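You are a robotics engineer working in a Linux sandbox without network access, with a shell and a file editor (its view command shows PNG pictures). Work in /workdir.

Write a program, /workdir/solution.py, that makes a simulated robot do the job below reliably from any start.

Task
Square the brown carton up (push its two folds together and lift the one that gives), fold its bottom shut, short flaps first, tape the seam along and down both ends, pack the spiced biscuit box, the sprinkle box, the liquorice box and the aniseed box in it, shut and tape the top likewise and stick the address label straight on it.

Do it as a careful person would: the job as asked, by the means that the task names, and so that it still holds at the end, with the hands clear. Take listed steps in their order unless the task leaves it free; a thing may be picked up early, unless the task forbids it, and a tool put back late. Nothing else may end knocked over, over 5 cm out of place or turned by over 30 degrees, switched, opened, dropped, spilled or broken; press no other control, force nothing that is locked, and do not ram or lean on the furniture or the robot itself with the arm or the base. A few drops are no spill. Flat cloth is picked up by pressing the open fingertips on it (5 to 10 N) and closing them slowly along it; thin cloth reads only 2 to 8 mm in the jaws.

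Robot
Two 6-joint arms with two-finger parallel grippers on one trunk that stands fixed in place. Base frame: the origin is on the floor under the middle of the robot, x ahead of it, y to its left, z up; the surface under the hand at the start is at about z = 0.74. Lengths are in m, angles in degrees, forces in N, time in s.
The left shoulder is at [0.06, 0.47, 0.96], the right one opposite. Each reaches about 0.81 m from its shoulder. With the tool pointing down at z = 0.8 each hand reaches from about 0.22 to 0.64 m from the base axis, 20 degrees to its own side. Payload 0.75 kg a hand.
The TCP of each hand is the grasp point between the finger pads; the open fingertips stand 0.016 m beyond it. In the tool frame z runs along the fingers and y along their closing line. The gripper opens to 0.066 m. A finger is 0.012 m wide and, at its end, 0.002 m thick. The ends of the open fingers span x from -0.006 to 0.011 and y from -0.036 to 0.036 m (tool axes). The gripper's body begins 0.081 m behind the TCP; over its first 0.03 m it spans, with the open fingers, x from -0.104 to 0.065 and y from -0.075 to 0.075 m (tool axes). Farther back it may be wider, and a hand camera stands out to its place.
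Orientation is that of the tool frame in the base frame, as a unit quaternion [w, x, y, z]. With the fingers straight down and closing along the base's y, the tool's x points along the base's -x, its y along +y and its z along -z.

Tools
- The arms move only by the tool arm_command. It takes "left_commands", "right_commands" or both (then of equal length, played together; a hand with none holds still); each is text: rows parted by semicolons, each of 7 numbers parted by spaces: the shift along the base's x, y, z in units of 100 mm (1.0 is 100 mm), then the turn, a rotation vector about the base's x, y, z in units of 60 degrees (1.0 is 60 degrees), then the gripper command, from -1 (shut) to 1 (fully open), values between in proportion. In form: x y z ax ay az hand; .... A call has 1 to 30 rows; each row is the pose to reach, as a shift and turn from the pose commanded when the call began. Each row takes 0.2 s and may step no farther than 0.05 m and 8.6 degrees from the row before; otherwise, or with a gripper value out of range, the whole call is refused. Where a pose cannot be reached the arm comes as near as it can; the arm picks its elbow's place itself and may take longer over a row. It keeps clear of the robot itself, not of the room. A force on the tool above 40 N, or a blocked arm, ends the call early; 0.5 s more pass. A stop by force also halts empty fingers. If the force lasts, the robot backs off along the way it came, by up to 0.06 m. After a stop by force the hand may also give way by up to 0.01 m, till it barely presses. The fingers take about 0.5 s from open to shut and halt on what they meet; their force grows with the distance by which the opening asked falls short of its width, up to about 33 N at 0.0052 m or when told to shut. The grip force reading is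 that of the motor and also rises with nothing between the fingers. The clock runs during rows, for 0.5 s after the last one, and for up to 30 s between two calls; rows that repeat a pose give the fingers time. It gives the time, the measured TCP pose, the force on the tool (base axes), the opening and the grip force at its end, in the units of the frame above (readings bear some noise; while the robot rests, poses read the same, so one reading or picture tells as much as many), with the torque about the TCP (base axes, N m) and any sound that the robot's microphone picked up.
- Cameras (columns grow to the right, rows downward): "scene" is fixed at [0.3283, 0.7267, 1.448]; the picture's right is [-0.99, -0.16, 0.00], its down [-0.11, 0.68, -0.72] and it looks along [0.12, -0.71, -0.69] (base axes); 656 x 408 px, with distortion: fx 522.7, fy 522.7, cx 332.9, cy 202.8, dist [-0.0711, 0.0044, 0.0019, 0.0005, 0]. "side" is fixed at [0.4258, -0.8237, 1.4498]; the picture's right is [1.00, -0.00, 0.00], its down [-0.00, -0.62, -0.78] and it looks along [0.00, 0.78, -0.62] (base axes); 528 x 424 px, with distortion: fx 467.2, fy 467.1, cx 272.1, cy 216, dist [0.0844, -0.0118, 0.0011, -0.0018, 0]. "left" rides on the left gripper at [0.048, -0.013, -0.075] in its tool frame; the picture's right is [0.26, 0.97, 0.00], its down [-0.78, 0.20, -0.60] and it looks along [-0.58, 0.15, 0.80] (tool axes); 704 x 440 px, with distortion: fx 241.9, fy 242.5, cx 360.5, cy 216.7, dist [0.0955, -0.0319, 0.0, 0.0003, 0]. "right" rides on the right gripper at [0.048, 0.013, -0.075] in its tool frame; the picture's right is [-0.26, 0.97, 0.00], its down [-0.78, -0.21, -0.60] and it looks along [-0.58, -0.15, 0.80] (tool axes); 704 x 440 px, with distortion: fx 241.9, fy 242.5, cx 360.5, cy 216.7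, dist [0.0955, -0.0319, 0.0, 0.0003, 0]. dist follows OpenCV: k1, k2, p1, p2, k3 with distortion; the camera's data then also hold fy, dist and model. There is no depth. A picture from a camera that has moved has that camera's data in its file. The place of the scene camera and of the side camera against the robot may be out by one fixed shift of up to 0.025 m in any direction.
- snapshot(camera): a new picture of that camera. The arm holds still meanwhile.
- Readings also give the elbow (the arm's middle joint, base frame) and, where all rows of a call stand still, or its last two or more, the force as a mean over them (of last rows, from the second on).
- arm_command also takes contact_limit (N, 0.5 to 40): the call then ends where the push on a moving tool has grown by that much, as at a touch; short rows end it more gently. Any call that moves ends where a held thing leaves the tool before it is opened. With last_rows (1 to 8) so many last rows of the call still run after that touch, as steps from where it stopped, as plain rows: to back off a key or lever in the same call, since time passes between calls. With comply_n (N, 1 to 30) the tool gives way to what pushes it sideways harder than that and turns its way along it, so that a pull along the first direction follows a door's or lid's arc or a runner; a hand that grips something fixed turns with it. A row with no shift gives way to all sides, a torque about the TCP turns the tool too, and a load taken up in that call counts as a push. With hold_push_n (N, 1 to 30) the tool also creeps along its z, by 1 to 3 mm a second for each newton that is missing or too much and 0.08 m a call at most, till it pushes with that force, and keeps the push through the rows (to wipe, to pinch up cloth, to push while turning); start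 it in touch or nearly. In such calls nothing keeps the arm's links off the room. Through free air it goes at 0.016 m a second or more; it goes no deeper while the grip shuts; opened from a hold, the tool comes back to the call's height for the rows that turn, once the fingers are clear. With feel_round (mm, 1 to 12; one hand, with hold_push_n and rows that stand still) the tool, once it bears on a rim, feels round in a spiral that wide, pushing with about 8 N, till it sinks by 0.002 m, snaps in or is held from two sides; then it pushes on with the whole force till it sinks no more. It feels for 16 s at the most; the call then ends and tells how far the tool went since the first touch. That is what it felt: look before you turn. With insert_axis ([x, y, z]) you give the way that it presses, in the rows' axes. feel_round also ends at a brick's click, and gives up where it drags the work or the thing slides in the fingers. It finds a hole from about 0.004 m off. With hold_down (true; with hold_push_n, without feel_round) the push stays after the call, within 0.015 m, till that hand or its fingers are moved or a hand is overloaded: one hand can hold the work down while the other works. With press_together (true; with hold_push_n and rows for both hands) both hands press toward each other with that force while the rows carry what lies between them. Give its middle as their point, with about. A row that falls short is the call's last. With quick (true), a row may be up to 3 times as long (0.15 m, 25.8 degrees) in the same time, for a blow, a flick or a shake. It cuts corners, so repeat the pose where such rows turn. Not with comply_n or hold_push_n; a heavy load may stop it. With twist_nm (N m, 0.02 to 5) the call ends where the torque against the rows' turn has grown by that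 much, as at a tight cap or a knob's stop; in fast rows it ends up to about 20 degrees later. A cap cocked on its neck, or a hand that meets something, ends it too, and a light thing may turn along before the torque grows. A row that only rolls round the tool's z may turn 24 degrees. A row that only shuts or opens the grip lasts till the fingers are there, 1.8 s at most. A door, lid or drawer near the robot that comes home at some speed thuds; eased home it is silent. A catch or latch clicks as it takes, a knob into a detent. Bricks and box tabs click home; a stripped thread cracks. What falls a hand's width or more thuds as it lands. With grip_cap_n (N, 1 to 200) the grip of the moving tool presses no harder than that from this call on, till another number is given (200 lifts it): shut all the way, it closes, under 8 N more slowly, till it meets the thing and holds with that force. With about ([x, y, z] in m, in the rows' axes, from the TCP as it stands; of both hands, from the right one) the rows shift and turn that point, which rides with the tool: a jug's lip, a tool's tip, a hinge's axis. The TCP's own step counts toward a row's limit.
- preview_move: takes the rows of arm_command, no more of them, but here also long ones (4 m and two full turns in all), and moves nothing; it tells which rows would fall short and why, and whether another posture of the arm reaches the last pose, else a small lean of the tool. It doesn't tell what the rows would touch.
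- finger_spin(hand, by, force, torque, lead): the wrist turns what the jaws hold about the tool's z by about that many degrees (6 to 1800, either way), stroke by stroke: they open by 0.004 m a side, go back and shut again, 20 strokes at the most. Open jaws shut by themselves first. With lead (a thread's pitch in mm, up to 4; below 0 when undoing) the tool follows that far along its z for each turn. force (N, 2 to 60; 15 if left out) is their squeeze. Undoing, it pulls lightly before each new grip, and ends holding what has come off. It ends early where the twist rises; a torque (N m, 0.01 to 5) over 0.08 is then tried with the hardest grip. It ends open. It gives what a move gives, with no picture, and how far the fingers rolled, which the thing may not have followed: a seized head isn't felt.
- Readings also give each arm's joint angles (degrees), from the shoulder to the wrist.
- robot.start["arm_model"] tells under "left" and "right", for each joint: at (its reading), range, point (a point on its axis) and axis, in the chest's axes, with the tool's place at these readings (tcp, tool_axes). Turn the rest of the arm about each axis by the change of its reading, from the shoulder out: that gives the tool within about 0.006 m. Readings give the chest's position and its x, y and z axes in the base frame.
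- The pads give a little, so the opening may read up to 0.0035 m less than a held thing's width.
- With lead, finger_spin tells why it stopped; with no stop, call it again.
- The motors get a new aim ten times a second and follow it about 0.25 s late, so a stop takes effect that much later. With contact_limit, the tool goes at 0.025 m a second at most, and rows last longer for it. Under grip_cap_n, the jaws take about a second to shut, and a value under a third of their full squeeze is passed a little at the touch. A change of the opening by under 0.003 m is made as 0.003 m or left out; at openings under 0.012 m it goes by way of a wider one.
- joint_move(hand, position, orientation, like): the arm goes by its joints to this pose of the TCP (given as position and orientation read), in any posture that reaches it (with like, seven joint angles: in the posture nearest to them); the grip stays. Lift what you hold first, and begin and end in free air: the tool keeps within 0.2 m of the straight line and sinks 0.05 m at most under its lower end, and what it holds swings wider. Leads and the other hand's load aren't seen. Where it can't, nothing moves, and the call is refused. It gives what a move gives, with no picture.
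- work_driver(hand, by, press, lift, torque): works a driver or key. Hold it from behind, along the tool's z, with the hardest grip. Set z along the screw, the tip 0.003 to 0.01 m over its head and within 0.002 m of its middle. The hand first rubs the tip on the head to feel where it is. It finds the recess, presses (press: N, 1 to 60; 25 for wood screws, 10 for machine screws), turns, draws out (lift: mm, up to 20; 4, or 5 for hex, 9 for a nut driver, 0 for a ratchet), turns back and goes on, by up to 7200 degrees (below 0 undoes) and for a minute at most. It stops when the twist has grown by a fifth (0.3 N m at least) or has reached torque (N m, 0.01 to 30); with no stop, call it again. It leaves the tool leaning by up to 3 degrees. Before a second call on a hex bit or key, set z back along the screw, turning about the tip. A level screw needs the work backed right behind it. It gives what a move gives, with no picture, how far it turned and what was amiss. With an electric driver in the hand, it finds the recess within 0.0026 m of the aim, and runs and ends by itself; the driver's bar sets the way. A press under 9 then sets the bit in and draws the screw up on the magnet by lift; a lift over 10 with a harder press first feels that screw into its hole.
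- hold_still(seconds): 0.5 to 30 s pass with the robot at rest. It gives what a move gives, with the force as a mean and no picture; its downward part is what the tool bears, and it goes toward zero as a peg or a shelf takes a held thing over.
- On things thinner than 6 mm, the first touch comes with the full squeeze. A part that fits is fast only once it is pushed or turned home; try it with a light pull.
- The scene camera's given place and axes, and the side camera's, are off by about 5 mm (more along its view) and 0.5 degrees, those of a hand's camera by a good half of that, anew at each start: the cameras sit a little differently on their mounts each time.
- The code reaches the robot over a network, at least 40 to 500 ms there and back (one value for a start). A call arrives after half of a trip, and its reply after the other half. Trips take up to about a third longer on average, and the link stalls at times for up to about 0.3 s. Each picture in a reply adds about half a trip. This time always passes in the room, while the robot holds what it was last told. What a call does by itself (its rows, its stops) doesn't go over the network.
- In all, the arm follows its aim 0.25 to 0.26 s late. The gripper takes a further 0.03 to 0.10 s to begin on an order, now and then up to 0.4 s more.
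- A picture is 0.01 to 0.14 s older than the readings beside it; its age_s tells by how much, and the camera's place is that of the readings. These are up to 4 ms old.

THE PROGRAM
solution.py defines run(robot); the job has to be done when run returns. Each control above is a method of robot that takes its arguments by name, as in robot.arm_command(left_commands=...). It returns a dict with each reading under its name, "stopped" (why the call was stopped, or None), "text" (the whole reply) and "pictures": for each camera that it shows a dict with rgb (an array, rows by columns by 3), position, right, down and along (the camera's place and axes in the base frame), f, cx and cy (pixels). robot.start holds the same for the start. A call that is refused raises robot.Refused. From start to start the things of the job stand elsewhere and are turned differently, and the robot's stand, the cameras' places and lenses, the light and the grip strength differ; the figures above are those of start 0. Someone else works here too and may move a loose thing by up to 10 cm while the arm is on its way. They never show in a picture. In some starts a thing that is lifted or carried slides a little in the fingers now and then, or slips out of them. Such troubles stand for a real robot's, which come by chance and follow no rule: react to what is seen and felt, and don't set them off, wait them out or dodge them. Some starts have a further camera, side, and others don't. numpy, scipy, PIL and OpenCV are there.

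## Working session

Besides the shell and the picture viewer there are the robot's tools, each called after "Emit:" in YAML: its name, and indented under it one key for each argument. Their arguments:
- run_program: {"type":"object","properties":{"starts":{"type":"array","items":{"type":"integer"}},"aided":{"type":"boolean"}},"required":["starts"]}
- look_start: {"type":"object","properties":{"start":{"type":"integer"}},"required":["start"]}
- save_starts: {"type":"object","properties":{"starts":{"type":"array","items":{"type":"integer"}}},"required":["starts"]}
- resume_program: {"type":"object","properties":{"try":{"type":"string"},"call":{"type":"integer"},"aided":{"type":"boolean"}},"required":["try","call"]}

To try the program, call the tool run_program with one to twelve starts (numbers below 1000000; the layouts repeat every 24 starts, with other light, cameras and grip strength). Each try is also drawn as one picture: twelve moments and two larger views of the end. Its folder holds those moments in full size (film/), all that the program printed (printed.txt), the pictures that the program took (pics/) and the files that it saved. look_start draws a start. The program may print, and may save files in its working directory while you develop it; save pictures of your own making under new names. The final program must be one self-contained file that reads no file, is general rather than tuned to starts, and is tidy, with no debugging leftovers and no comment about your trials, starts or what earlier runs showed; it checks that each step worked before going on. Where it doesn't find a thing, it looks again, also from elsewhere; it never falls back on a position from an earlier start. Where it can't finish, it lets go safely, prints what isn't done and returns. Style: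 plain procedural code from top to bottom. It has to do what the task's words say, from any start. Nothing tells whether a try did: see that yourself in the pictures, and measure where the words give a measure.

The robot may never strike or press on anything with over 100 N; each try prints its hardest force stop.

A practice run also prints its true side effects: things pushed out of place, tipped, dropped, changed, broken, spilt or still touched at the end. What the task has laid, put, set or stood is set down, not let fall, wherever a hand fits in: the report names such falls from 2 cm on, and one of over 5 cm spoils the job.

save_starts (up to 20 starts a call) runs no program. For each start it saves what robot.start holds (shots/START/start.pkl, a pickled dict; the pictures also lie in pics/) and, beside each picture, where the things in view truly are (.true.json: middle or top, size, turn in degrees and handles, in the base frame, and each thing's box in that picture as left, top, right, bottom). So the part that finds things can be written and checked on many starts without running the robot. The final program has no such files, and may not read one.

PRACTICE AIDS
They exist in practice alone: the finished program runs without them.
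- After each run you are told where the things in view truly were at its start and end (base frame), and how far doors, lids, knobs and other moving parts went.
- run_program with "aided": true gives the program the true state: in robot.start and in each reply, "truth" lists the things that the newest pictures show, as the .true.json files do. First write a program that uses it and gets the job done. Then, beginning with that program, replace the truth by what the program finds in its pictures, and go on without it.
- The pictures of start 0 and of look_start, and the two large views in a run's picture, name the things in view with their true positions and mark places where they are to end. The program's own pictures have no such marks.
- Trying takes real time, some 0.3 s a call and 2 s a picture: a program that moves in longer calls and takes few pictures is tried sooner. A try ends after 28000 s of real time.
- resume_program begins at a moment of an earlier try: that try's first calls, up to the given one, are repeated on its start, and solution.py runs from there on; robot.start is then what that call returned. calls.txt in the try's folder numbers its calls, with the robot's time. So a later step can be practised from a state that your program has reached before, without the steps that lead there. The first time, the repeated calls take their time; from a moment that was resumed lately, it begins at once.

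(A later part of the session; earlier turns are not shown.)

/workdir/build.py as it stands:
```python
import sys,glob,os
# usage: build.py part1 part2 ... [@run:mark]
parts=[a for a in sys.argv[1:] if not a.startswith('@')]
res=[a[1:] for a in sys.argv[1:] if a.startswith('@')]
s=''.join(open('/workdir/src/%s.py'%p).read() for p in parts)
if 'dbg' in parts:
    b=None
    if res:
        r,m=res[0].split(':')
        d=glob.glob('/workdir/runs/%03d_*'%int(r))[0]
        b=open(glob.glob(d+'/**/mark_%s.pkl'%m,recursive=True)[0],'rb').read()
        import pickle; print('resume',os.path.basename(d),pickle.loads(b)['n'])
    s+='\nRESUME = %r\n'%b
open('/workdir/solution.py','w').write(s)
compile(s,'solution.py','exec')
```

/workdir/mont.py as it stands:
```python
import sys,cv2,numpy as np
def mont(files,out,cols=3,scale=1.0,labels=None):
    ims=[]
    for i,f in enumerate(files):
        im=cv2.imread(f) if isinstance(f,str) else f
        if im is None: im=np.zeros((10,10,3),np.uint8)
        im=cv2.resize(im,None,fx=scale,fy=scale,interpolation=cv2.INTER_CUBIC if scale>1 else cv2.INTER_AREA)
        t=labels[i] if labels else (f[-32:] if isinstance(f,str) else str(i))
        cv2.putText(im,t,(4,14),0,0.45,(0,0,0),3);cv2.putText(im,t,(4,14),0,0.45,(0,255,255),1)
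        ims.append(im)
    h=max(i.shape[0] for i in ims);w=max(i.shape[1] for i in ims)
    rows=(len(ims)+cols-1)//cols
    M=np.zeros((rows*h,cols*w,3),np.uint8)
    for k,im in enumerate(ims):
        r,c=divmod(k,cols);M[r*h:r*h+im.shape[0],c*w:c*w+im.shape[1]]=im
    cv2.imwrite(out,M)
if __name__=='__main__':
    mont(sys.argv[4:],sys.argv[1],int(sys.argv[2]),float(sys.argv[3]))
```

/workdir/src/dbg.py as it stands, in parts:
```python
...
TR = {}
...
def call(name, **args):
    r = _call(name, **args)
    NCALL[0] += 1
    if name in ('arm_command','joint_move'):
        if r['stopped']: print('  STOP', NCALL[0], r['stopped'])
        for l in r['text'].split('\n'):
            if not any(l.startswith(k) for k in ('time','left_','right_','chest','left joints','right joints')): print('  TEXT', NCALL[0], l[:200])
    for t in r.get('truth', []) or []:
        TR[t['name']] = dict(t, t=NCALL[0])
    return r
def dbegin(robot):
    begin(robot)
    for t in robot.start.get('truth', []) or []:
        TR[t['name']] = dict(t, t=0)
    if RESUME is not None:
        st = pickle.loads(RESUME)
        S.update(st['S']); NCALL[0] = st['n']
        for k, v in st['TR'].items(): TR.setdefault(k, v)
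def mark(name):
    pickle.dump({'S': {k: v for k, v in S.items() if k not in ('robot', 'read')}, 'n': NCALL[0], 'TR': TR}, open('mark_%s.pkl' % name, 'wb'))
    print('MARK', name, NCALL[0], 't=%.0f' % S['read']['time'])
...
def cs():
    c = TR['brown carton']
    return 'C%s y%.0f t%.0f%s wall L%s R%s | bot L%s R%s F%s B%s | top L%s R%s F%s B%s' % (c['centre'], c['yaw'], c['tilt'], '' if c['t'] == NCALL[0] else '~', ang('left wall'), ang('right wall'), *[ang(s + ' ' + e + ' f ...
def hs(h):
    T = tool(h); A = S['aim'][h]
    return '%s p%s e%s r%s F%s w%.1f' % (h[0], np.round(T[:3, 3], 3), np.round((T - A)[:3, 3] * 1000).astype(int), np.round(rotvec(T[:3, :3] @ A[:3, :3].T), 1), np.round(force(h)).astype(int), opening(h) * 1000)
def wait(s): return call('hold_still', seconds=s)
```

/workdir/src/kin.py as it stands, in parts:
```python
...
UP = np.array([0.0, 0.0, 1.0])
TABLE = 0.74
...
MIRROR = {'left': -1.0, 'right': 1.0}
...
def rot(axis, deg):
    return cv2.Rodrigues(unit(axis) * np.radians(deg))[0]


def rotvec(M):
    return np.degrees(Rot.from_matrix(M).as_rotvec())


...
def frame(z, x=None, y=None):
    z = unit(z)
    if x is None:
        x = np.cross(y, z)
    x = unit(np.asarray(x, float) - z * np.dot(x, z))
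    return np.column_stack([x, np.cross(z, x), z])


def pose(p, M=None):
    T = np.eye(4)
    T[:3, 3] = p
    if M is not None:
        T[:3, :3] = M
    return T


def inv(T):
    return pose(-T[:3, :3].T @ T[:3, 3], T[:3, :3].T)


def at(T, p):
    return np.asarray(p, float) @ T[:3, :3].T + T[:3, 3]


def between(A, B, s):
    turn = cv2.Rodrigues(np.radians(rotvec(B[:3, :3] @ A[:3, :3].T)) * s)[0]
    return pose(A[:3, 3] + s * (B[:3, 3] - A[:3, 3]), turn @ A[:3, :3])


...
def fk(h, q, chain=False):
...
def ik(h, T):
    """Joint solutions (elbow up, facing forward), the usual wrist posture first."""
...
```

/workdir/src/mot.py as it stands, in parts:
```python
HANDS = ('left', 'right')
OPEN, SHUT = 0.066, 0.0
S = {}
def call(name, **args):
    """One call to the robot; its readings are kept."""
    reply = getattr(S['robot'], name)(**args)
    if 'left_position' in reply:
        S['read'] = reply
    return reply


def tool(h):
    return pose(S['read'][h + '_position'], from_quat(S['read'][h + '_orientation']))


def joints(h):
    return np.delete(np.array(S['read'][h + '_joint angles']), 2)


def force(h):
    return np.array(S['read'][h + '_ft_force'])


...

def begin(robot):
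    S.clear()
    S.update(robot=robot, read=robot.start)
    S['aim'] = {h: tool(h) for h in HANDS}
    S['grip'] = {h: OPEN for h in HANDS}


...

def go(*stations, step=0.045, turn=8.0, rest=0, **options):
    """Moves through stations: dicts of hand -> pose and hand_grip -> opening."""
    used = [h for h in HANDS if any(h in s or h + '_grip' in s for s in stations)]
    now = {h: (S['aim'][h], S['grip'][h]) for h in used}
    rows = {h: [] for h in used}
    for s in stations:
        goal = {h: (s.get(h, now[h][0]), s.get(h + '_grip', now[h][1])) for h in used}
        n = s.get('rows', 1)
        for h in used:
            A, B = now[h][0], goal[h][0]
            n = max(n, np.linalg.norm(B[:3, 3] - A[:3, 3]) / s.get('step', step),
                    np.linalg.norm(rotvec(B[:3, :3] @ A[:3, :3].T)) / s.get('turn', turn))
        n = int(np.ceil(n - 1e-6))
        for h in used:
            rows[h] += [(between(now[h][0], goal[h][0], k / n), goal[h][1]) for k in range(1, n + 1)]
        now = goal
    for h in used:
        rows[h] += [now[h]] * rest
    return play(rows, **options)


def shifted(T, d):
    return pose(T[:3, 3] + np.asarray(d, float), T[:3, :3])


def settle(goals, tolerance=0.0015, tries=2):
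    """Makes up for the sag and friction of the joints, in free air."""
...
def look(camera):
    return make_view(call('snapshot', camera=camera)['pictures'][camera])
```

View /workdir/v/a.png

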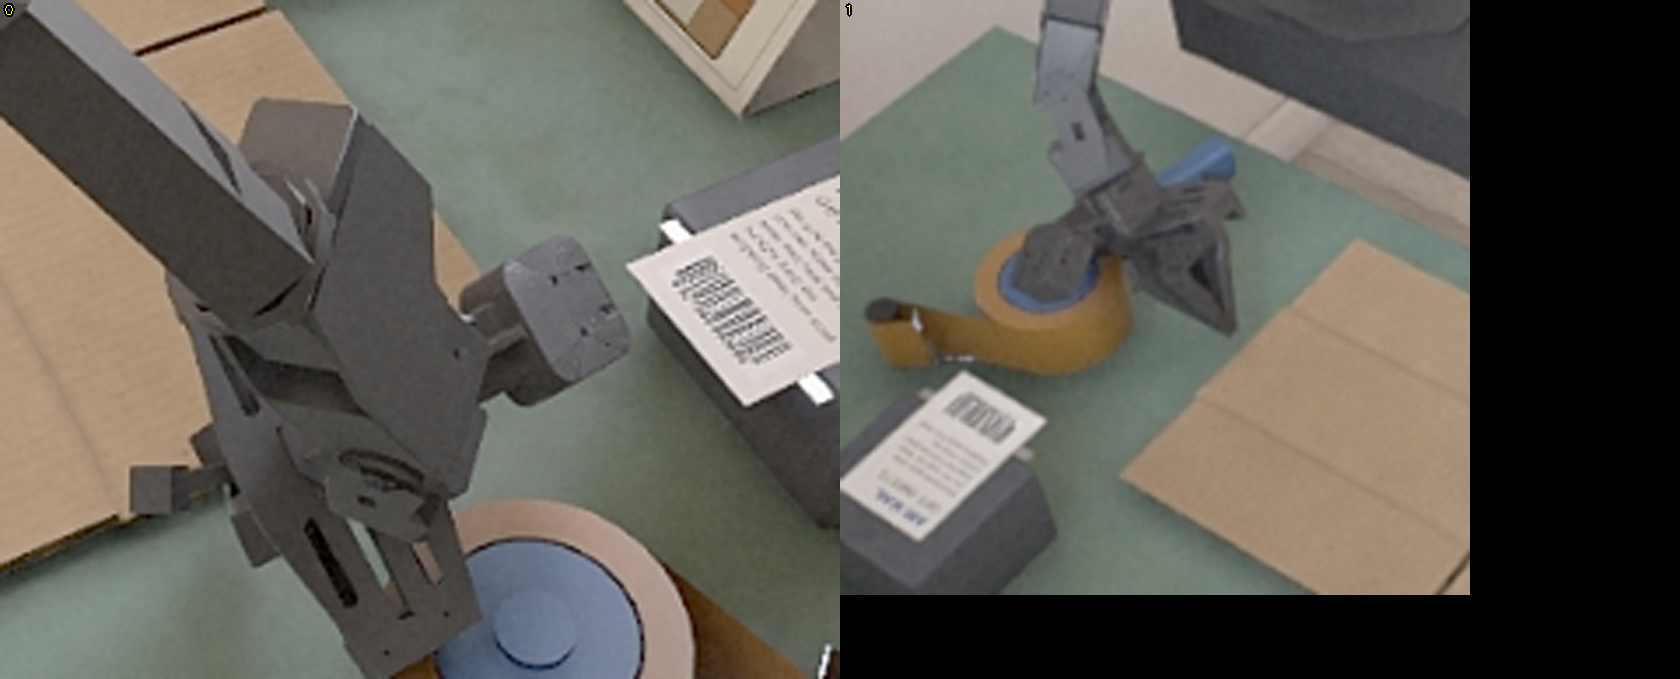

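```bash
cd /workdir; sed -i "s/('time','left_',/('stop','time','left_',/" src/dbg.py; cat > src/e1.py <<'E'

def run(robot):
    dbegin(robot)
    c=TR['brown carton']
    C=pose([c['centre'][0],c['centre'][1],TABLE],rot(UP,c['yaw']+90))  # x: toward top flaps, y: left
    def tip(p,M): return C@pose(np.array(p)-M[:,2]*0.016,M)
    ML=frame([0,-0.2,-1],x=[-1,0,0]); MR=frame([0,0.3,-1],x=[-1,0,0])
    go({'left':tip([0,0.14,0.15],ML),'right':tip([0,-0.31,0.15],MR),'left_grip':0,'right_grip':0})
    g={'left':tip([0,0.137,0.02],ML),'right':tip([0,-0.305,0.02],MR)}
    go(g);settle(g); print(hs('left'),hs('right'))
    for k in range(4):
        go({h:shifted(S['aim'][h],[0,0,-0.007]) for h in HANDS});print(hs('left'),hs('right'))
    mark('down')
    zl=at(inv(C),at(tool('left'),[0,0,0.016]))[2];zr=at(inv(C),at(tool('right'),[0,0,0.016]))[2]
    print(zl,zr)
    go({'left':tip([0,0.118,zl-0.003],ML),'right':tip([0,-0.280,zr-0.003],MR)},step=0.005);print(hs('left'),hs('right'),cs()[:45])
    for a in (3,6,10,15,20,30,45,60,75,90,100):
        r=0.160 if a<20 else 0.155
        p=np.array([0,-0.12-r*np.cos(np.radians(a)),r*np.sin(np.radians(a))+zr])
        go({'right':tip(p,frame([0,0.3+a/60,-1],x=[-1,0,0]))},step=0.01);print(a,force('left'),force('right'),cs()[:45])
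        if a in (10,45,100): look('scene');look('side')
    mark('sq')
    go({'right':shifted(S['aim']['right'],C[:3,:3]@[0,-0.12,0.03])},step=0.01);print(cs())
    for k in range(3):
        wait(3);print(cs()[:45])
E
python3 build.py kin cam mot dbg e1
```

```text
(no output)
```

Emit:
run_program:
  starts: [10]
  aided: true

```text
start 10: the program ran to its end; ended at 36 s after 30 calls; force stops 0; side effects: parcel left is still touched; picture: runs/008_start10/film.png
truly, at the start (base frame, m): brown carton middle [0.4, 0.085, 0.742], turned -90.0 degrees; spiced biscuit box middle [0.282, 0.305, 0.76], turned -71.0 degrees; brown carton inside top [0.355, 0.085, 0.828], turned -90.0 degrees; sprinkle box middle [0.386, 0.375, 0.76], turned -77.0 degrees; liquorice box middle [0.621, 0.199, 0.755], turned -86.0 degrees; aniseed box middle [0.569, 0.295, 0.756], turned 80.0 degrees; address label middle [0.615, -0.27, 0.815], turned -90.0 degrees; brown carton back bottom flap middle [0.306, -0.085, 0.752], turned to 0.0 degrees (shut 90.0, open 0.0); brown carton back wall middle [0.4, -0.085, 0.752], turned to 178.0 degrees (shut 90.0, open 0.0); brown carton left wall middle [0.4, 0.12, 0.749], turned to 2.0 degrees (shut 90.0, open 0.0); brown carton left bottom flap middle [0.31, 0.12, 0.749], turned to 0.0 degrees (shut 90.0, open 0.0); brown carton back top flap middle [0.494, -0.085, 0.752], turned to 0.0 degrees (shut 90.0, open 0.0); brown carton front bottom flap middle [0.306, 0.085, 0.742], turned to 0.0 degrees (shut 90.0, open 0.0); brown carton left top flap middle [0.49, 0.12, 0.749], turned to 0.0 degrees (shut 90.0, open 0.0); brown carton front top flap middle [0.494, 0.085, 0.742], turned to 0.0 degrees (shut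 90.0, open 0.0); blue tape gun middle [0.409, -0.343, 0.769], turned -10.0 degrees
truly, at the end (base frame, m): brown carton middle [0.401, 0.097, 0.742], turned -91.0 degrees; spiced biscuit box middle [0.282, 0.305, 0.76], turned -71.0 degrees; brown carton inside top [0.356, 0.098, 0.828], turned -91.0 degrees; sprinkle box middle [0.386, 0.375, 0.76], turned -77.0 degrees; liquorice box middle [0.621, 0.199, 0.755], turned -86.0 degrees; aniseed box middle [0.569, 0.295, 0.756], turned 80.0 degrees; address label middle [0.615, -0.27, 0.815], turned -90.0 degrees; brown carton left wall middle [0.402, 0.133, 0.749], turned to 2.0 degrees (shut 90.0, open 0.0); brown carton left bottom flap middle [0.312, 0.134, 0.749], turned to 0.0 degrees (shut 90.0, open 0.0); brown carton left top flap middle [0.492, 0.131, 0.749], turned to 0.0 degrees (shut 90.0, open 0.0); brown carton front bottom flap middle [0.307, 0.099, 0.742], turned to -0.0 degrees (shut 90.0, open 0.0); brown carton front top flap middle [0.495, 0.095, 0.742], turned to 0.0 degrees (shut 90.0, open 0.0); brown carton right wall middle [0.397, -0.108, 0.745], turned to 2.0 degrees (shut 90.0, open 0.0); brown carton back wall middle [0.397, -0.072, 0.752], turned to 178.0 degrees (shut 90.0, open 0.0); brown carton right bottom flap middle [0.307, -0.106, 0.745], turned to -0.0 degrees (shut 90.0, open 0.0); brown carton back bottom flap middle [0.303, -0.07, 0.752], turned to 0.0 degrees (shut 90.0, open 0.0)
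truly, parts that move: brown carton back bottom flap turns from 90 (shut) to 0 (open) degrees: 0 at the start, 0 to 0 on the way, 0 at the end; brown carton back wall turns from 90 (shut) to 0 (open) degrees: 178 at the start, 178 to 178 on the way, 178 at the end; brown carton left wall turns from 90 (shut) to 0 (open) degrees: 2 at the start, 2 to 2 on the way, 2 at the end; brown carton left bottom flap turns from 90 (shut) to 0 (open) degrees: 0 at the start, 0 to 0 on the way, 0 at the end; brown carton back top flap turns from 90 (shut) to 0 (open) degrees: 0 at the start, 0 to 0 on the way, 0 at the end; brown carton front bottom flap turns from 90 (shut) to 0 (open) degrees: 0 at the start, 0 to 0 on the way, -0 at the end; brown carton left top flap turns from 90 (shut) to 0 (open) degrees: 0 at the start, 0 to 0 on the way, 0 at the end; brown carton front top flap turns from 90 (shut) to 0 (open) degrees: 0 at the start, 0 to 0 on the way, 0 at the end
l p[0.399 0.224 0.774] e[1 0 5] r[-0.2 -0.7  0.4] F[0 0 2] w0.0 r p[ 0.398 -0.225  0.773] e[-3 -5  6] r[ 0.7 -0.2 -0.4] F[-2 -2  3] w0.0
l p[0.399 0.224 0.768] e[1 0 6] r[-0.2 -0.7  0.4] F[1 0 2] w0.0 r p[ 0.398 -0.225  0.767] e[-2 -5  7] r[ 0.7 -0.1 -0.6] F[-2 -2  2] w0.0
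l p[0.399 0.224 0.76 ] e[0 0 5] r[-0.2 -0.5  0.3] F[ 1 -1  2] w0.0 r p[ 0.398 -0.224  0.76 ] e[-3 -5  7] r[ 0.7 -0.3 -0.5] F[-1 -1  3] w0.0
l p[0.399 0.225 0.756] e[0 1 8] r[-0.2 -0.7  0.4] F[-2  3  8] w0.0 r p[ 0.398 -0.224  0.757] e[-2 -5 11] r[ 0.8 -0.2 -0.4] F[-5 -5 12] w0.0
l p[0.399 0.225 0.756] e[ 1  1 14] r[-0.4 -0.8  0.3] F[-6  7 22] w0.0 r p[ 0.398 -0.225  0.756] e[-2 -5 17] r[ 1.1 -0.2 -0.3] F[-10 -12  26] w0.0
MARK down 8 t=8
-0.0001656651493979755 0.0011687919238294597
l p[0.399 0.224 0.756] e[-1 18  3] r[0.8 0.6 1.2] F[-12  15  18] w0.0 r p[ 0.394 -0.204  0.758] e[-6 -5  5] r[ 0.5 -0.1  0.1] F[-3 -2  2] w0.0 C[0.401, 0.095, 0.742] y-91 t0 wall L2 R? | b
3 [-11.9  15.2  16.7] [ 3.9  2.4 -2.7] C[0.401, 0.098, 0.742] y-91 t0 wall L2 R? | b
6 [-11.9  15.3  17.4] [ 3.5  2.8 -3.8] C[0.401, 0.098, 0.742] y-91 t0 wall L2 R? | b
10 [-11.2  15.   17.2] [ 2.9  2.5 -3.2] C[0.401, 0.098, 0.742] y-91 t0 wall L2 R? | b
15 [-11.7  15.5  16.9] [ 3.4  2.5 -3.3] C[0.401, 0.098, 0.742] y-91 t0 wall L2 R? | b
20 [-11.8  15.3  16.9] [ 3.3  2.4 -3. ] C[0.401, 0.098, 0.742] y-91 t0 wall L2 R? | b
30 [-11.5  15.3  17.2] [ 4.3  2.5 -2.8] C[0.401, 0.098, 0.742] y-91 t0 wall L2 R? | b
45 [-10.8  15.1  17.1] [ 0.9  0.2 -3. ] C[0.401, 0.098, 0.742] y-91 t0 wall L2 R? | b
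60 [-11.8  15.   16.7] [-1.6 -1.2 -1.2] C[0.401, 0.098, 0.742] y-91 t0 wall L2 R? | b
75 [-9.3 14.4 17. ] [-3.  -2.9  2.8] C[0.401, 0.097, 0.742] y-91 t0 wall L2 R? | b
90 [-9.7 14.2 17.3] [-3.9 -2.9  1.3] C[0.401, 0.097, 0.742] y-91 t0 wall L2 R? | b
100 [-9.5 14.8 16.5] [-2.9 -3.1  1.5] C[0.401, 0.097, 0.742] y-91 t0 wall L2 R? | b
MARK sq 26 t=22
C[0.401, 0.097, 0.742] y-91 t0 wall L2 R? | bot L0 R? F-0 B0 | top L0 R? F0 B0
C[0.401, 0.097, 0.742] y-91 t0 wall L2 R? | b
C[0.401, 0.097, 0.742] y-91 t0 wall L2 R? | b
C[0.401, 0.097, 0.742] y-91 t0 wall L2 R? | b
```

```bash
cd /workdir; cat > src/e2.py <<'E'

def run(robot):
    dbegin(robot)
    rng=np.random.default_rng(1)
    D=[]
    go({'left':pose([0.35,0.3,1.0],frame([0,0,-1],x=[-1,0,0])),'right':pose([0.35,-0.3,1.0],frame([0,0,-1],x=[-1,0,0]))})
    q={h:ik(h,S['aim'][h])[0] for h in HANDS}
    for k in range(90):
        goal={}
        for h in HANDS:
            while True:
                sc=[25,6,1.5][k%3]
                qq=q[h]+rng.normal(size=6)*sc*np.array([0.6,0.7,0.7,1,1,1])
                T,e,w=fk(h,qq,True)
                p=T[:3,3]
                if 0.25<p[0]<0.52 and 0.17<-MIRROR[h]*p[1]<0.55 and 0.9<p[2]<1.15 and 25<qq[4]<110 and abs(qq[3])<80 and abs(qq[5])<120 and qq[2]>35 and T[2,2]<-0.1 and -60<qq[1]<60 and qq[2]<150: break
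            goal[h]=T;q[h]=qq
        a={h:ik(h,S['aim'][h])[0] for h in HANDS}
        ok=go(goal)
        m0={h:joints(h) for h in HANDS}; f0={h:force(h) for h in HANDS}
        if k%2: wait(1.0)
        D.append((ok,a,dict(q),m0,{h:joints(h) for h in HANDS},{h:tool(h) for h in HANDS},f0))
        if not ok: q={h:joints(h) for h in HANDS}
    pickle.dump(D,open('D.pkl','wb'))
E
python3 build.py kin cam mot dbg e2
```

```text
(no output)
```

Emit:
run_program:
  starts: [10,3]

```text
start 10: the program ran to its end; ended at 185 s after 136 calls; force stops 0; side effects: none; picture: runs/009_start10/film.png
truly, at the start (base frame, m): brown carton middle [0.4, 0.085, 0.742], turned -90.0 degrees; spiced biscuit box middle [0.282, 0.305, 0.76], turned -71.0 degrees; brown carton inside top [0.355, 0.085, 0.828], turned -90.0 degrees; sprinkle box middle [0.386, 0.375, 0.76], turned -77.0 degrees; liquorice box middle [0.621, 0.199, 0.755], turned -86.0 degrees; aniseed box middle [0.569, 0.295, 0.756], turned 80.0 degrees; address label middle [0.615, -0.27, 0.815], turned -90.0 degrees; brown carton back bottom flap middle [0.306, -0.085, 0.752], turned to 0.0 degrees (shut 90.0, open 0.0); brown carton back wall middle [0.4, -0.085, 0.752], turned to 178.0 degrees (shut 90.0, open 0.0); brown carton left wall middle [0.4, 0.12, 0.749], turned to 2.0 degrees (shut 90.0, open 0.0); brown carton left bottom flap middle [0.31, 0.12, 0.749], turned to 0.0 degrees (shut 90.0, open 0.0); brown carton back top flap middle [0.494, -0.085, 0.752], turned to 0.0 degrees (shut 90.0, open 0.0); brown carton front bottom flap middle [0.306, 0.085, 0.742], turned to 0.0 degrees (shut 90.0, open 0.0); brown carton left top flap middle [0.49, 0.12, 0.749], turned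 to 0.0 degrees (shut 90.0, open 0.0); brown carton front top flap middle [0.494, 0.085, 0.742], turned to 0.0 degrees (shut 90.0, open 0.0); blue tape gun middle [0.409, -0.343, 0.769], turned -10.0 degrees
truly, at the end (base frame, m): brown carton middle [0.4, 0.085, 0.742], turned -90.0 degrees; spiced biscuit box middle [0.282, 0.305, 0.76], turned -71.0 degrees; brown carton inside top [0.355, 0.085, 0.828], turned -90.0 degrees; sprinkle box middle [0.386, 0.375, 0.76], turned -77.0 degrees; liquorice box middle [0.621, 0.199, 0.755], turned -86.0 degrees; aniseed box middle [0.569, 0.295, 0.756], turned 80.0 degrees; address label middle [0.615, -0.27, 0.815], turned -90.0 degrees; blue tape gun middle [0.409, -0.343, 0.769], turned -10.0 degrees; brown carton left bottom flap middle [0.31, 0.12, 0.749], turned to 0.0 degrees (shut 90.0, open 0.0); brown carton left wall middle [0.4, 0.12, 0.749], turned to 2.0 degrees (shut 90.0, open 0.0); brown carton front bottom flap middle [0.306, 0.085, 0.742], turned to 0.0 degrees (shut 90.0, open 0.0); brown carton left top flap middle [0.49, 0.12, 0.749], turned to 0.0 degrees (shut 90.0, open 0.0); brown carton front top flap middle [0.494, 0.085, 0.742], turned to 0.0 degrees (shut 90.0, open 0.0); brown carton right bottom flap middle [0.31, -0.12, 0.745], turned to -0.0 degrees (shut 90.0, open 0.0); brown carton right wall middle [0.4, -0.12, 0.745], turned to 2.0 degrees (shut 90.0, open 0.0)
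truly, parts that move: brown carton back bottom flap turns from 90 (shut) to 0 (open) degrees: 0 at the start, 0 to 0 on the way, 0 at the end; brown carton back wall turns from 90 (shut) to 0 (open) degrees: 178 at the start, 178 to 178 on the way, 178 at the end; brown carton left wall turns from 90 (shut) to 0 (open) degrees: 2 at the start, 2 to 2 on the way, 2 at the end; brown carton left bottom flap turns from 90 (shut) to 0 (open) degrees: 0 at the start, 0 to 0 on the way, 0 at the end; brown carton back top flap turns from 90 (shut) to 0 (open) degrees: 0 at the start, 0 to 0 on the way, 0 at the end; brown carton front bottom flap turns from 90 (shut) to 0 (open) degrees: 0 at the start, 0 to 0 on the way, 0 at the end; brown carton left top flap turns from 90 (shut) to 0 (open) degrees: 0 at the start, 0 to 0 on the way, 0 at the end; brown carton front top flap turns from 90 (shut) to 0 (open) degrees: 0 at the start, 0 to 0 on the way, 0 at the end

start 3: the program ran to its end; ended at 191 s after 136 calls; force stops 0; side effects: none; picture: runs/009_start3/film.png
truly, at the start (base frame, m): brown carton middle [0.4, -0.06, 0.742], turned -88.0 degrees; spiced biscuit box middle [0.321, 0.332, 0.76], turned 136.0 degrees; brown carton inside top [0.355, -0.062, 0.828], turned -88.0 degrees; sprinkle box middle [0.588, 0.234, 0.76], turned -176.0 degrees; liquorice box middle [0.504, 0.333, 0.755], turned 80.0 degrees; aniseed box middle [0.418, 0.187, 0.756], turned 37.0 degrees; address label middle [0.663, -0.327, 0.815], turned -79.0 degrees; brown carton left bottom flap middle [0.308, -0.029, 0.749], turned to 0.0 degrees (shut 90.0, open 0.0); brown carton front bottom flap middle [0.306, -0.064, 0.742], turned to 0.0 degrees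 (shut 90.0, open 0.0); brown carton left wall middle [0.398, -0.025, 0.749], turned to 2.0 degrees (shut 90.0, open 0.0); brown carton back bottom flap middle [0.312, -0.234, 0.752], turned to 0.0 degrees (shut 90.0, open 0.0); brown carton back wall middle [0.406, -0.23, 0.752], turned to 178.0 degrees (shut 90.0, open 0.0); brown carton left top flap middle [0.488, -0.022, 0.749], turned to 0.0 degrees (shut 90.0, open 0.0); brown carton front top flap middle [0.493, -0.057, 0.742], turned to 0.0 degrees (shut 90.0, open 0.0); brown carton back top flap middle [0.5, -0.226, 0.752], turned to 0.0 degrees (shut 90.0, open 0.0)
truly, at the end (base frame, m): brown carton middle [0.4, -0.06, 0.742], turned -88.0 degrees; spiced biscuit box middle [0.321, 0.332, 0.76], turned 136.0 degrees; brown carton inside top [0.355, -0.062, 0.828], turned -88.0 degrees; sprinkle box middle [0.588, 0.234, 0.76], turned -176.0 degrees; liquorice box middle [0.504, 0.333, 0.755], turned 80.0 degrees; aniseed box middle [0.418, 0.187, 0.756], turned 37.0 degrees; address label middle [0.663, -0.327, 0.815], turned -79.0 degrees; blue tape gun middle [0.414, -0.456, 0.769], turned 4.0 degrees; brown carton right bottom flap middle [0.318, -0.269, 0.745], turned to -0.0 degrees (shut 90.0, open 0.0); brown carton back bottom flap middle [0.312, -0.234, 0.752], turned to 0.0 degrees (shut 90.0, open 0.0); brown carton right wall middle [0.408, -0.265, 0.745], turned to 2.0 degrees (shut 90.0, open 0.0); brown carton back wall middle [0.406, -0.23, 0.752], turned to 178.0 degrees (shut 90.0, open 0.0); brown carton right top flap middle [0.497, -0.262, 0.745], turned to -0.0 degrees (shut 90.0, open 0.0); brown carton back top flap middle [0.5, -0.226, 0.752], turned to 0.0 degrees (shut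 90.0, open 0.0); brown carton left bottom flap middle [0.308, -0.029, 0.749], turned to 0.0 degrees (shut 90.0, open 0.0); brown carton left wall middle [0.398, -0.025, 0.749], turned to 2.0 degrees (shut 90.0, open 0.0)
truly, parts that move: brown carton left bottom flap turns from 90 (shut) to 0 (open) degrees: 0 at the start, 0 to 0 on the way, 0 at the end; brown carton front bottom flap turns from 90 (shut) to 0 (open) degrees: 0 at the start, 0 to 0 on the way, 0 at the end; brown carton left wall turns from 90 (shut) to 0 (open) degrees: 2 at the start, 2 to 2 on the way, 2 at the end; brown carton back bottom flap turns from 90 (shut) to 0 (open) degrees: 0 at the start, 0 to 0 on the way, 0 at the end; brown carton back wall turns from 90 (shut) to 0 (open) degrees: 178 at the start, 178 to 178 on the way, 178 at the end; brown carton left top flap turns from 90 (shut) to 0 (open) degrees: 0 at the start, 0 to 0 on the way, 0 at the end; brown carton front top flap turns from 90 (shut) to 0 (open) degrees: 0 at the start, 0 to 0 on the way, 0 at the end; brown carton back top flap turns from 90 (shut) to 0 (open) degrees: 0 at the start, 0 to 0 on the way, 0 at the end
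```

```bash
cd /workdir; cat >> dev.py <<'E'
def scatter(series,out,cols=3,size=(380,260)):
    ims=[]
    for name,x,y in series:
        im=np.full((size[1],size[0],3),255,np.uint8);x=np.array(x,float);y=np.array(y,float)
        x0,x1,y0,y1=x.min(),x.max()+1e-9,y.min(),y.max()+1e-9
        f=lambda a,b:(int(20+(a-x0)/(x1-x0)*(size[0]-40)),int(size[1]-20-(b-y0)/(y1-y0)*(size[1]-45)))
        cv2.line(im,f(x0,0),f(x1,0),(200,200,200));cv2.line(im,f(0,y0),f(0,y1),(200,200,200))
        for a,b in zip(x,y): cv2.circle(im,f(a,b),2,(200,0,0),-1)
        cv2.putText(im,'x %.3g..%.3g  y %.3g..%.3g'%(x0,x1,y0,y1),(4,size[1]-4),0,0.4,(0,0,0),1)
        ims.append(im)
    mont(ims,out,cols,1.0,[s[0] for s in series])
E
python3 - <<'E'
from dev import *
ser=[]
for r in ('009_start10','009_start3'):
  D=pickle.load(open(f'runs/{r}/D.pkl','rb'))
  for h in ('left','right'):
    a=np.array([d[1][h] for d in D]);q=np.array([d[2][h] for d in D]);m0=np.array([d[3][h] for d in D]);m=np.array([d[4][h] for d in D])
    e=m0-q; dq=q-a
    big=np.abs(dq)>1.5
    print(r,h,'ok',sum(d[0] for d in D),'lag',[ '%.2f/%.2f'%(np.median(e[big[:,j]&(dq[:,j]>0),j]),np.median(e[big[:,j]&(dq[:,j]<0),j])) for j in range(6)],'creep',np.abs(m-m0)[1::2].mean(0).round(2))
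    if r=='009_start10' and h=='right':
        ser=[('j%d'%j,np.clip(dq[:,j],-12,12),e[:,j]) for j in range(6)]
scatter(ser,'v/a.png')
E
```

```text
009_start10 left ok 90 lag ['-0.58/0.05', '-0.41/0.76', '-0.93/0.06', '0.52/1.21', '0.17/0.33', '-0.99/-0.89'] creep [0.04 0.06 0.09 0.12 0.09 0.08]
009_start10 right ok 90 lag ['-0.30/0.21', '-1.08/0.44', '-0.87/0.05', '0.00/0.32', '0.60/1.10', '-0.29/0.06'] creep [0.02 0.05 0.09 0.07 0.08 0.08]
009_start3 left ok 90 lag ['-0.74/-0.26', '-0.28/0.65', '-0.72/0.06', '0.79/1.66', '0.80/0.84', '-1.15/-0.78'] creep [0.04 0.05 0.07 0.09 0.07 0.06]
009_start3 right ok 90 lag ['-0.26/0.35', '-0.75/0.73', '-0.92/-0.07', '0.11/0.51', '0.36/0.64', '-0.39/0.36'] creep [0.03 0.05 0.07 0.08 0.07 0.07]
```

View /workdir/v/a.png

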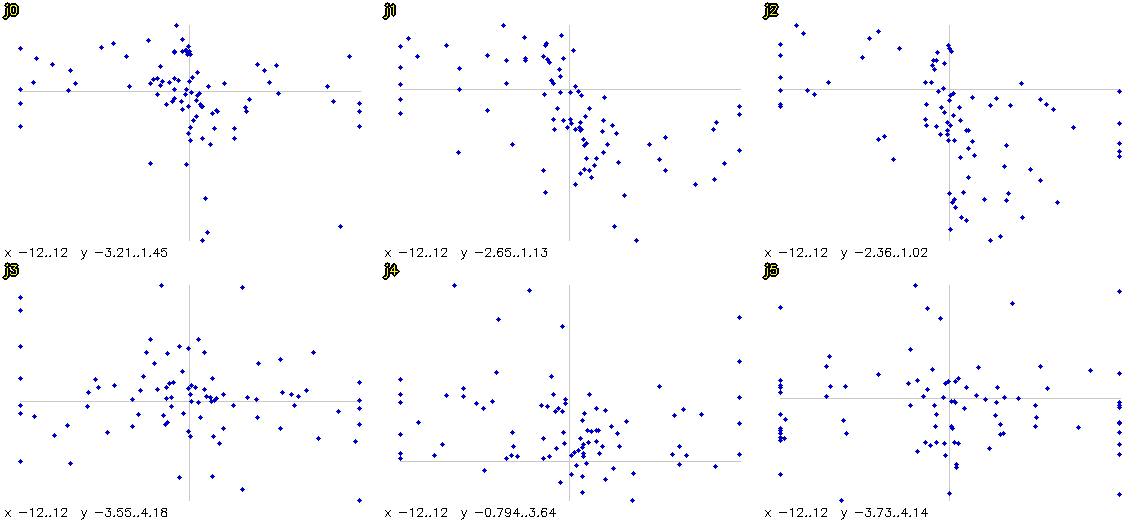

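```bash
cd /workdir; cat > fitfr.py <<'E'
from dev import *
from scipy.optimize import least_squares
ser=[]
for r in ('009_start10','009_start3'):
  D=pickle.load(open(f'runs/{r}/D.pkl','rb'))
  st=pickle.load(open('shots/%s/start.pkl'%r.split('start')[1],'rb'))
  for h in ('left','right'):
    paths=[]
    for d in D:
        A,B=fk(h,d[1][h]),fk(h,d[2][h])
        paths.append(np.array([ (ik(h,between(A,B,s)) or [d[2][h]])[0] for s in np.linspace(0,1,11)]))
    m=np.array([d[4][h] for d in D])
    def J(q):
        T=fk(h,q);cols=[]
        for j in range(6):
            e=np.zeros(6);e[j]=0.01;U=fk(h,q+e);cols.append(np.r_[(U-T)[:3,3],rotvec(U[:3,:3]@T[:3,:3].T)]/0.01)
        return np.array(cols).T,T
    Js=[J(d[2][h]) for d in D]
    def res(x):
        cur=paths[0][0].copy();out=[]
        for p,(Jq,T),mm in zip(paths,Js,m):
            for q in p: cur=np.clip(cur,q-x[:6],q+x[:6])
            off=np.linalg.solve(Jq,np.r_[x[6:9]/1000,T[:3,:3]@x[9:12]])
            out.append(cur+off+x[12:18]*Jq[2]*180/np.pi-mm)
        return np.array(out)[3:].ravel()
    s=least_squares(res,np.r_[np.ones(6)*0.4,np.zeros(12)],loss='soft_l1',f_scale=0.2)
    e=s.fun.reshape(-1,6)
    print(r,h,'band',s.x[:6].round(2),'dp',s.x[6:9].round(1),'dr',s.x[9:12].round(2),'sag',s.x[12:].round(2),'res',e.std(0).round(2),np.median(abs(e),0).round(2))
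    print('   start',st[h+'_position'],st[h+'_orientation'],st[h+'_ft_force'])
    ser+=[('j%d'%j,np.arange(len(e)),e[:,j]) for j in range(6)]
scatter(ser[6:12],'v/a.png')
E
python3 fitfr.py
```

```text
009_start10 left band [0.26 0.45 0.46 0.16 0.12 0.3 ] dp [ 1.7 -1.2  6.8] dr [ 0.59 -1.07  0.06] sag [45.82 -1.77 -1.86 -2.77 -1.56  0.  ] res [0.19 0.21 0.26 0.21 0.2  0.29] [0.12 0.13 0.18 0.13 0.13 0.2 ]
   start [0.3862, 0.2927, 0.9812] [-0.009, 0.001, 1.0, 0.005] [-0.9, -0.5, 0.3]
009_start10 right band [0.22 0.43 0.39 0.14 0.11 0.31] dp [-0.5 -0.  11.6] dr [-1.24 -0.84 -0.04] sag [46.62 -2.42 -1.28 -2.5  -1.83  0.  ] res [0.16 0.21 0.22 0.19 0.18 0.23] [0.09 0.14 0.12 0.11 0.12 0.14]
   start [0.3476, -0.0525, 1.0143] [-0.007, -0.004, 1.0, -0.009] [-0.2, 0.2, 0.4]
009_start3 left band [0.24 0.4  0.37 0.17 0.13 0.3 ] dp [-0.2 -0.7  7.5] dr [ 1.09 -0.8  -0.  ] sag [-19.97  -1.97  -1.47  -2.26  -1.89   0.  ] res [0.18 0.23 0.22 0.18 0.22 0.27] [0.12 0.13 0.13 0.12 0.13 0.18]
   start [0.3182, 0.1551, 1.0318] [-0.007, 0.002, 1.0, 0.009] [-0.3, 0.2, 0.6]
009_start3 right band [0.27 0.46 0.4  0.18 0.11 0.3 ] dp [0.7 1.7 9.9] dr [-1.34 -0.63 -0.08] sag [ 2.76 -2.48 -1.4  -2.52 -1.32  0.  ] res [0.15 0.26 0.18 0.2  0.16 0.24] [0.1  0.17 0.12 0.13 0.13 0.12]
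   start [0.2804, -0.0642, 0.9508] [-0.006, -0.002, 1.0, -0.01] [-0.3, -1.0, 0.4]
```

View /workdir/v/a.png

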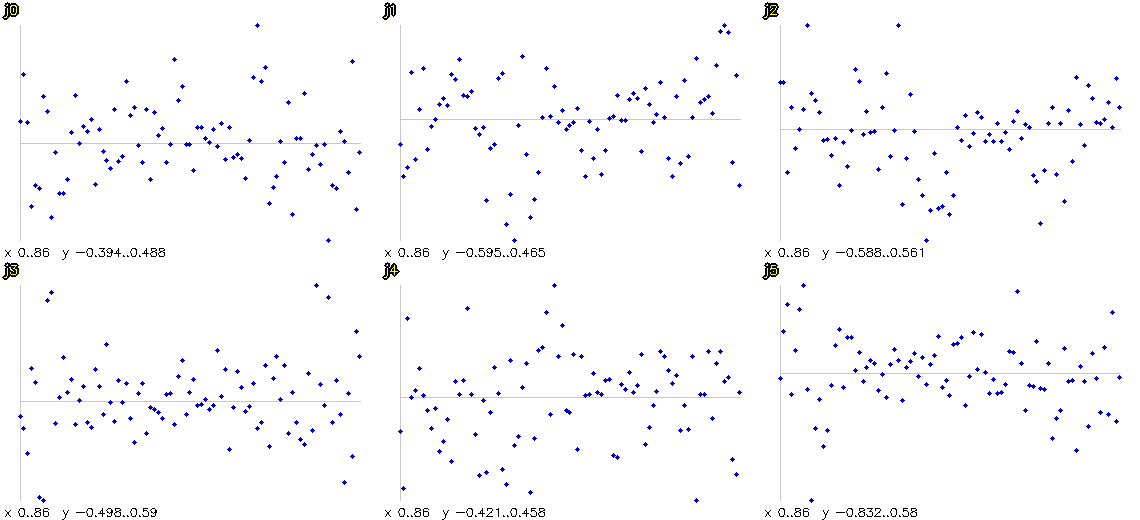

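```bash
cd /workdir; python3 - <<'E'
s=open('src/mot.py').read()
a=s.index('def begin(');b=s.index('def go(')
s=s[:a]+'''def levers(h, q):
    """How far the TCP rises per radian of each joint."""
    z = fk(h, q)[2, 3]
    return np.array([fk(h, q + d)[2, 3] - z for d in np.eye(6) * 0.1]) / np.radians(0.1)


def nearest_joints(h, T, near):
    return min(ik(h, T), key=lambda q: np.abs(q - near).sum(), default=None)


def begin(robot):
    S.clear()
    S.update(robot=robot, read=robot.start, aim={}, sent={}, grip={}, q={}, lead={})
    for h in HANDS:
        q = joints(h)
        S['aim'][h], S['q'][h], S['grip'][h], S['lead'][h] = tool(h), q, OPEN, np.zeros(6)
        S['sent'][h] = fk(h, q + SAG * levers(h, q))


def with_allowance(h, T):
    """The pose to command so that the soft, sticky joints come to rest at T."""
    q = nearest_joints(h, T, S['q'][h])
    if q is None:
        return T
    S['lead'][h] = np.clip(S['lead'][h] + 2 * (q - S['q'][h]), -STICKING, STICKING)
    S['q'][h] = q
    return fk(h, q + S['lead'][h] + SAG * levers(h, q))


def play(rows, **options):
    """Sends rows of (pose, opening) per hand. False if the motion was cut short."""
    count = len(next(iter(rows.values())))
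    for first in range(0, count, 30):
        texts, sent = {}, {}
        for h, own in rows.items():
            A = B = S['sent'][h]
            lines = []
            for T, w in own[first:first + 30]:
                T = with_allowance(h, T)
                size = max(np.linalg.norm((T - B)[:3, 3]) / 0.0495, np.linalg.norm(rotvec(T[:3, :3] @ B[:3, :3].T)) / 8.5)
                B = between(B, T, 1 / max(size, 1.0))
                row = (*(10 * (B - A)[:3, 3]), *(rotvec(B[:3, :3] @ A[:3, :3].T) / 60), np.clip(w / 0.033 - 1, -1, 1))
                lines.append(' '.join('%.4f' % v for v in row))
            texts[h + '_commands'], sent[h] = ';'.join(lines), B
        reply = call('arm_command', **texts, **options)
        cut = bool(reply['stopped']) or 'out of reach' in reply['text']
        for h, own in rows.items():
            S['aim'][h], S['grip'][h] = own[first:first + 30][-1]
            S['sent'][h] = sent[h]
            if cut:
                S['aim'][h] = S['sent'][h] = tool(h)
                S['q'][h] = joints(h)
        if cut:
            return False
    return True


'''+s[b:]
s=s.replace("S = {}\n","STICKING = np.array([0.24, 0.42, 0.38, 0.15, 0.11, 0.28])\nSAG = np.array([0.0, 2.2, 1.5, 2.5, 1.65, 0.0])\nS = {}\n")
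s=s.replace("step=0.045, turn=8.0","step=0.04, turn=7.5")
open('src/mot.py','w').write(s)
s=open('src/e1.py').read()
a=s.index("    for k in range(4):");b=s.index("    for a in")
s=s[:a]+'''    go({h:shifted(S['aim'][h],[0,0,-0.024]) for h in HANDS},step=0.008);print(hs('left'),hs('right'))
    mark('down')
    zl=at(inv(C),at(tool('left'),[0,0,0.016]))[2];zr=at(inv(C),at(tool('right'),[0,0,0.016]))[2]
    print(zl,zr)
    go({'left':tip([0,0.137,zl+0.002],ML),'right':tip([0,-0.305,zr+0.002],MR)},{'left':tip([0,0.120,zl+0.002],ML),'right':tip([0,-0.29,zr+0.002],MR)},step=0.005);print(hs('left'),hs('right'),cs()[:45])
    go({'left':tip([0,0.120,zl-0.003],ML),'right':tip([0,-0.283,zr+0.002],MR)},step=0.005);print(hs('left'),hs('right'),cs()[:45])
'''+s[b:]
s=s.replace("0.3+a/60","0.3+a/100")
open('src/e1.py','w').write(s)
E
python3 build.py kin cam mot dbg e1
```

```text
(no output)
```

Emit:
run_program:
  starts: [10]
  aided: true

```text
start 10: the program ran to its end; ended at 41 s after 28 calls; force stops 0; side effects: parcel right is still touched; parcel left is still touched; picture: runs/010_start10/film.png
truly, at the start (base frame, m): brown carton middle [0.4, 0.085, 0.742], turned -90.0 degrees; spiced biscuit box middle [0.282, 0.305, 0.76], turned -71.0 degrees; brown carton inside top [0.355, 0.085, 0.828], turned -90.0 degrees; sprinkle box middle [0.386, 0.375, 0.76], turned -77.0 degrees; liquorice box middle [0.621, 0.199, 0.755], turned -86.0 degrees; aniseed box middle [0.569, 0.295, 0.756], turned 80.0 degrees; address label middle [0.615, -0.27, 0.815], turned -90.0 degrees; brown carton back bottom flap middle [0.306, -0.085, 0.752], turned to 0.0 degrees (shut 90.0, open 0.0); brown carton back wall middle [0.4, -0.085, 0.752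], turned to 178.0 degrees (shut 90.0, open 0.0); brown carton left wall middle [0.4, 0.12, 0.749], turned to 2.0 degrees (shut 90.0, open 0.0); brown carton left bottom flap middle [0.31, 0.12, 0.749], turned to 0.0 degrees (shut 90.0, open 0.0); brown carton back top flap middle [0.494, -0.085, 0.752], turned to 0.0 degrees (shut 90.0, open 0.0); brown carton front bottom flap middle [0.306, 0.085, 0.742], turned to 0.0 degrees (shut 90.0, open 0.0); brown carton left top flap middle [0.49, 0.12, 0.749], turned to 0.0 degrees (shut 90.0, open 0.0); brown carton front top flap middle [0.494, 0.085, 0.742], turned to 0.0 degrees (shut 90.0, open 0.0); blue tape gun middle [0.409, -0.343, 0.769], turned -10.0 degrees
truly, at the end (base frame, m): brown carton middle [0.417, 0.127, 0.798], turned -88.0 degrees; spiced biscuit box middle [0.282, 0.307, 0.76], turned -71.0 degrees; brown carton inside top [0.371, 0.167, 0.875], turned -88.0 degrees; sprinkle box middle [0.386, 0.375, 0.76], turned -77.0 degrees; liquorice box middle [0.621, 0.199, 0.755], turned -86.0 degrees; aniseed box middle [0.57, 0.298, 0.756], turned 77.0 degrees; address label middle [0.615, -0.27, 0.815], turned -90.0 degrees; brown carton left wall middle [0.416, 0.162, 0.788], turned to 2.0 degrees (shut 90.0, open 0.0); brown carton right wall middle [0.424, -0.052, 0.897], turned to 2.0 degrees (shut 90.0, open 0.0); brown carton right bottom flap middle [0.334, -0.055, 0.898], turned to 0.4 degrees (shut 90.0, open 0.0); brown carton left top flap middle [0.506, 0.165, 0.788], turned to 0.0 degrees (shut 90.0, open 0.0); brown carton left bottom flap middle [0.326, 0.158, 0.787], turned to 0.3 degrees (shut 90.0, open 0.0); brown carton back wall middle [0.423, -0.018, 0.887], turned to 178.0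 degrees (shut 90.0, open 0.0); brown carton back bottom flap middle [0.329, -0.021, 0.887], turned to -0.1 degrees (shut 90.0, open 0.0); brown carton front top flap middle [0.511, 0.131, 0.798], turned to -0.0 degrees (shut 90.0, open 0.0); brown carton front bottom flap middle [0.324, 0.124, 0.798], turned to -0.0 degrees (shut 90.0, open 0.0)
truly, parts that move: brown carton back bottom flap turns from 90 (shut) to 0 (open) degrees: 0 at the start, -0.1 to 0 on the way, -0.1 at the end; brown carton back wall turns from 90 (shut) to 0 (open) degrees: 178 at the start, 178 to 178 on the way, 178 at the end; brown carton left wall turns from 90 (shut) to 0 (open) degrees: 2 at the start, 2 to 2.1 on the way, 2 at the end; brown carton left bottom flap turns from 90 (shut) to 0 (open) degrees: 0 at the start, 0 to 0.3 on the way, 0.3 at the end; brown carton back top flap turns from 90 (shut) to 0 (open) degrees: 0 at the start, 0 to 0 on the way, 0 at the end; brown carton front bottom flap turns from 90 (shut) to 0 (open) degrees: 0 at the start, 0 to 0 on the way, -0 at the end; brown carton left top flap turns from 90 (shut) to 0 (open) degrees: 0 at the start, 0 to 0 on the way, 0 at the end; brown carton front top flap turns from 90 (shut) to 0 (open) degrees: 0 at the start, 0 to 0 on the way, -0 at the end
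l p[0.398 0.226 0.773] e[-1  0  0] r[ 0.3  0.2 -0.3] F[ 3 -1 -1] w0.0 r p[ 0.398 -0.226  0.774] e[-2 -3 -3] r[-0.4  0.5 -0.2] F[-2  0 -1] w0.0
l p[0.4   0.226 0.756] e[1 0 6] r[-0.1 -0.3  0. ] F[-3  4 14] w0.0 r p[ 0.399 -0.224  0.757] e[-1 -1  4] r[-0.1  0.1  0.2] F[-7 -6 10] w0.0
MARK down 5 t=6
0.00011397180534788998 0.0013630263948020138
l p[0.4   0.212 0.757] e[0 4 0] r[ 0.4  0.3 -0.1] F[-5  6  3] w0.0 r p[ 0.401 -0.213  0.759] e[ 1 -4  1] r[-0.1 -0.1 -0.4] F[-4 -5  3] w0.0 C[0.4, 0.087, 0.742] y-90 t0 wall L2 R? | bot
l p[0.4   0.212 0.757] e[1 4 4] r[ 0.4  0.3 -0. ] F[-9 11 15] w0.0 r p[ 0.403 -0.213  0.759] e[  3 -11   1] r[-0.5  0.2 -0.6] F[ -7 -11   9] w0.0 C[0.4, 0.087, 0.742] y-90 t0 wall L2 R? | bot
3 [-7.9 10.5 14.7] [ 2.5 -6.  -3. ] C[0.401, 0.087, 0.742] y-89 t0 wall L2 R? | b
6 [-8.5 10.9 13.6] [ 5.5 -5.2 -3.4] C[0.401, 0.087, 0.744] y-90 t1 wall L2 R? | b
10 [-7.5 10.6 14.2] [ 3.8 -5.1 -3.2] C[0.401, 0.087, 0.747] y-89 t3 wall L2 R? | b
15 [-8.  10.9 14.5] [ 3.9 -5.2 -3.5] C[0.402, 0.087, 0.751] y-89 t4 wall L2 R? | b
20 [-7.6 10.4 13.8] [ -0.3 -12.   -2.4] C[0.403, 0.088, 0.754] y-89 t6 wall L2 R? | b
30 [-5.6 11.2 13.6] [  1.2 -14.4   0.1] C[0.407, 0.092, 0.762] y-88 t10 wall L2 R? | 
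45 [-4.5 14.7 15.1] [ -1.1 -22.9   3.4] C[0.413, 0.1, 0.772] y-88 t15 wall L2 R? | bo
  STOP 19 stopped in row 4 (right hand): the arm was blocked (hand on something outside); the commanded pose is now the measured one
60 [0.  2.  1.6] [ 0.3  0.5 -0.2] C[0.421, 0.11, 0.782] y-85 t19 wall L2 R? | b
  STOP 20 stopped in row 10 (right hand): the arm was blocked (hand on something outside); the commanded pose is now the measured one
75 [-0.9  0.6  1.6] [3.2 0.9 0. ] C[0.428, 0.118, 0.788] y-82 t23 wall L2 R? | 
  STOP 21 stopped in row 10 (right hand): the arm was blocked (hand on something outside); the commanded pose is now the measured one
90 [-0.7  1.4  2.3] [ 3.6  1.5 -1.4] C[0.434, 0.126, 0.793] y-79 t25 wall L2 R? | 
100 [-2.4  6.3  4.7] [ -3.7 -19.3  11.3] C[0.425, 0.145, 0.817] y-84 t39 wall L2 R? | 
MARK sq 24 t=27
C[0.418, 0.128, 0.798] y-88 t28 wall L2 R? | bot L0 R? F-0 B-0 | top L0 R? F-0 B0
C[0.418, 0.128, 0.798] y-88 t28 wall L2 R? | 
C[0.417, 0.128, 0.798] y-88 t28 wall L2 R? | 
C[0.417, 0.127, 0.798] y-88 t28 wall L2 R? |
```

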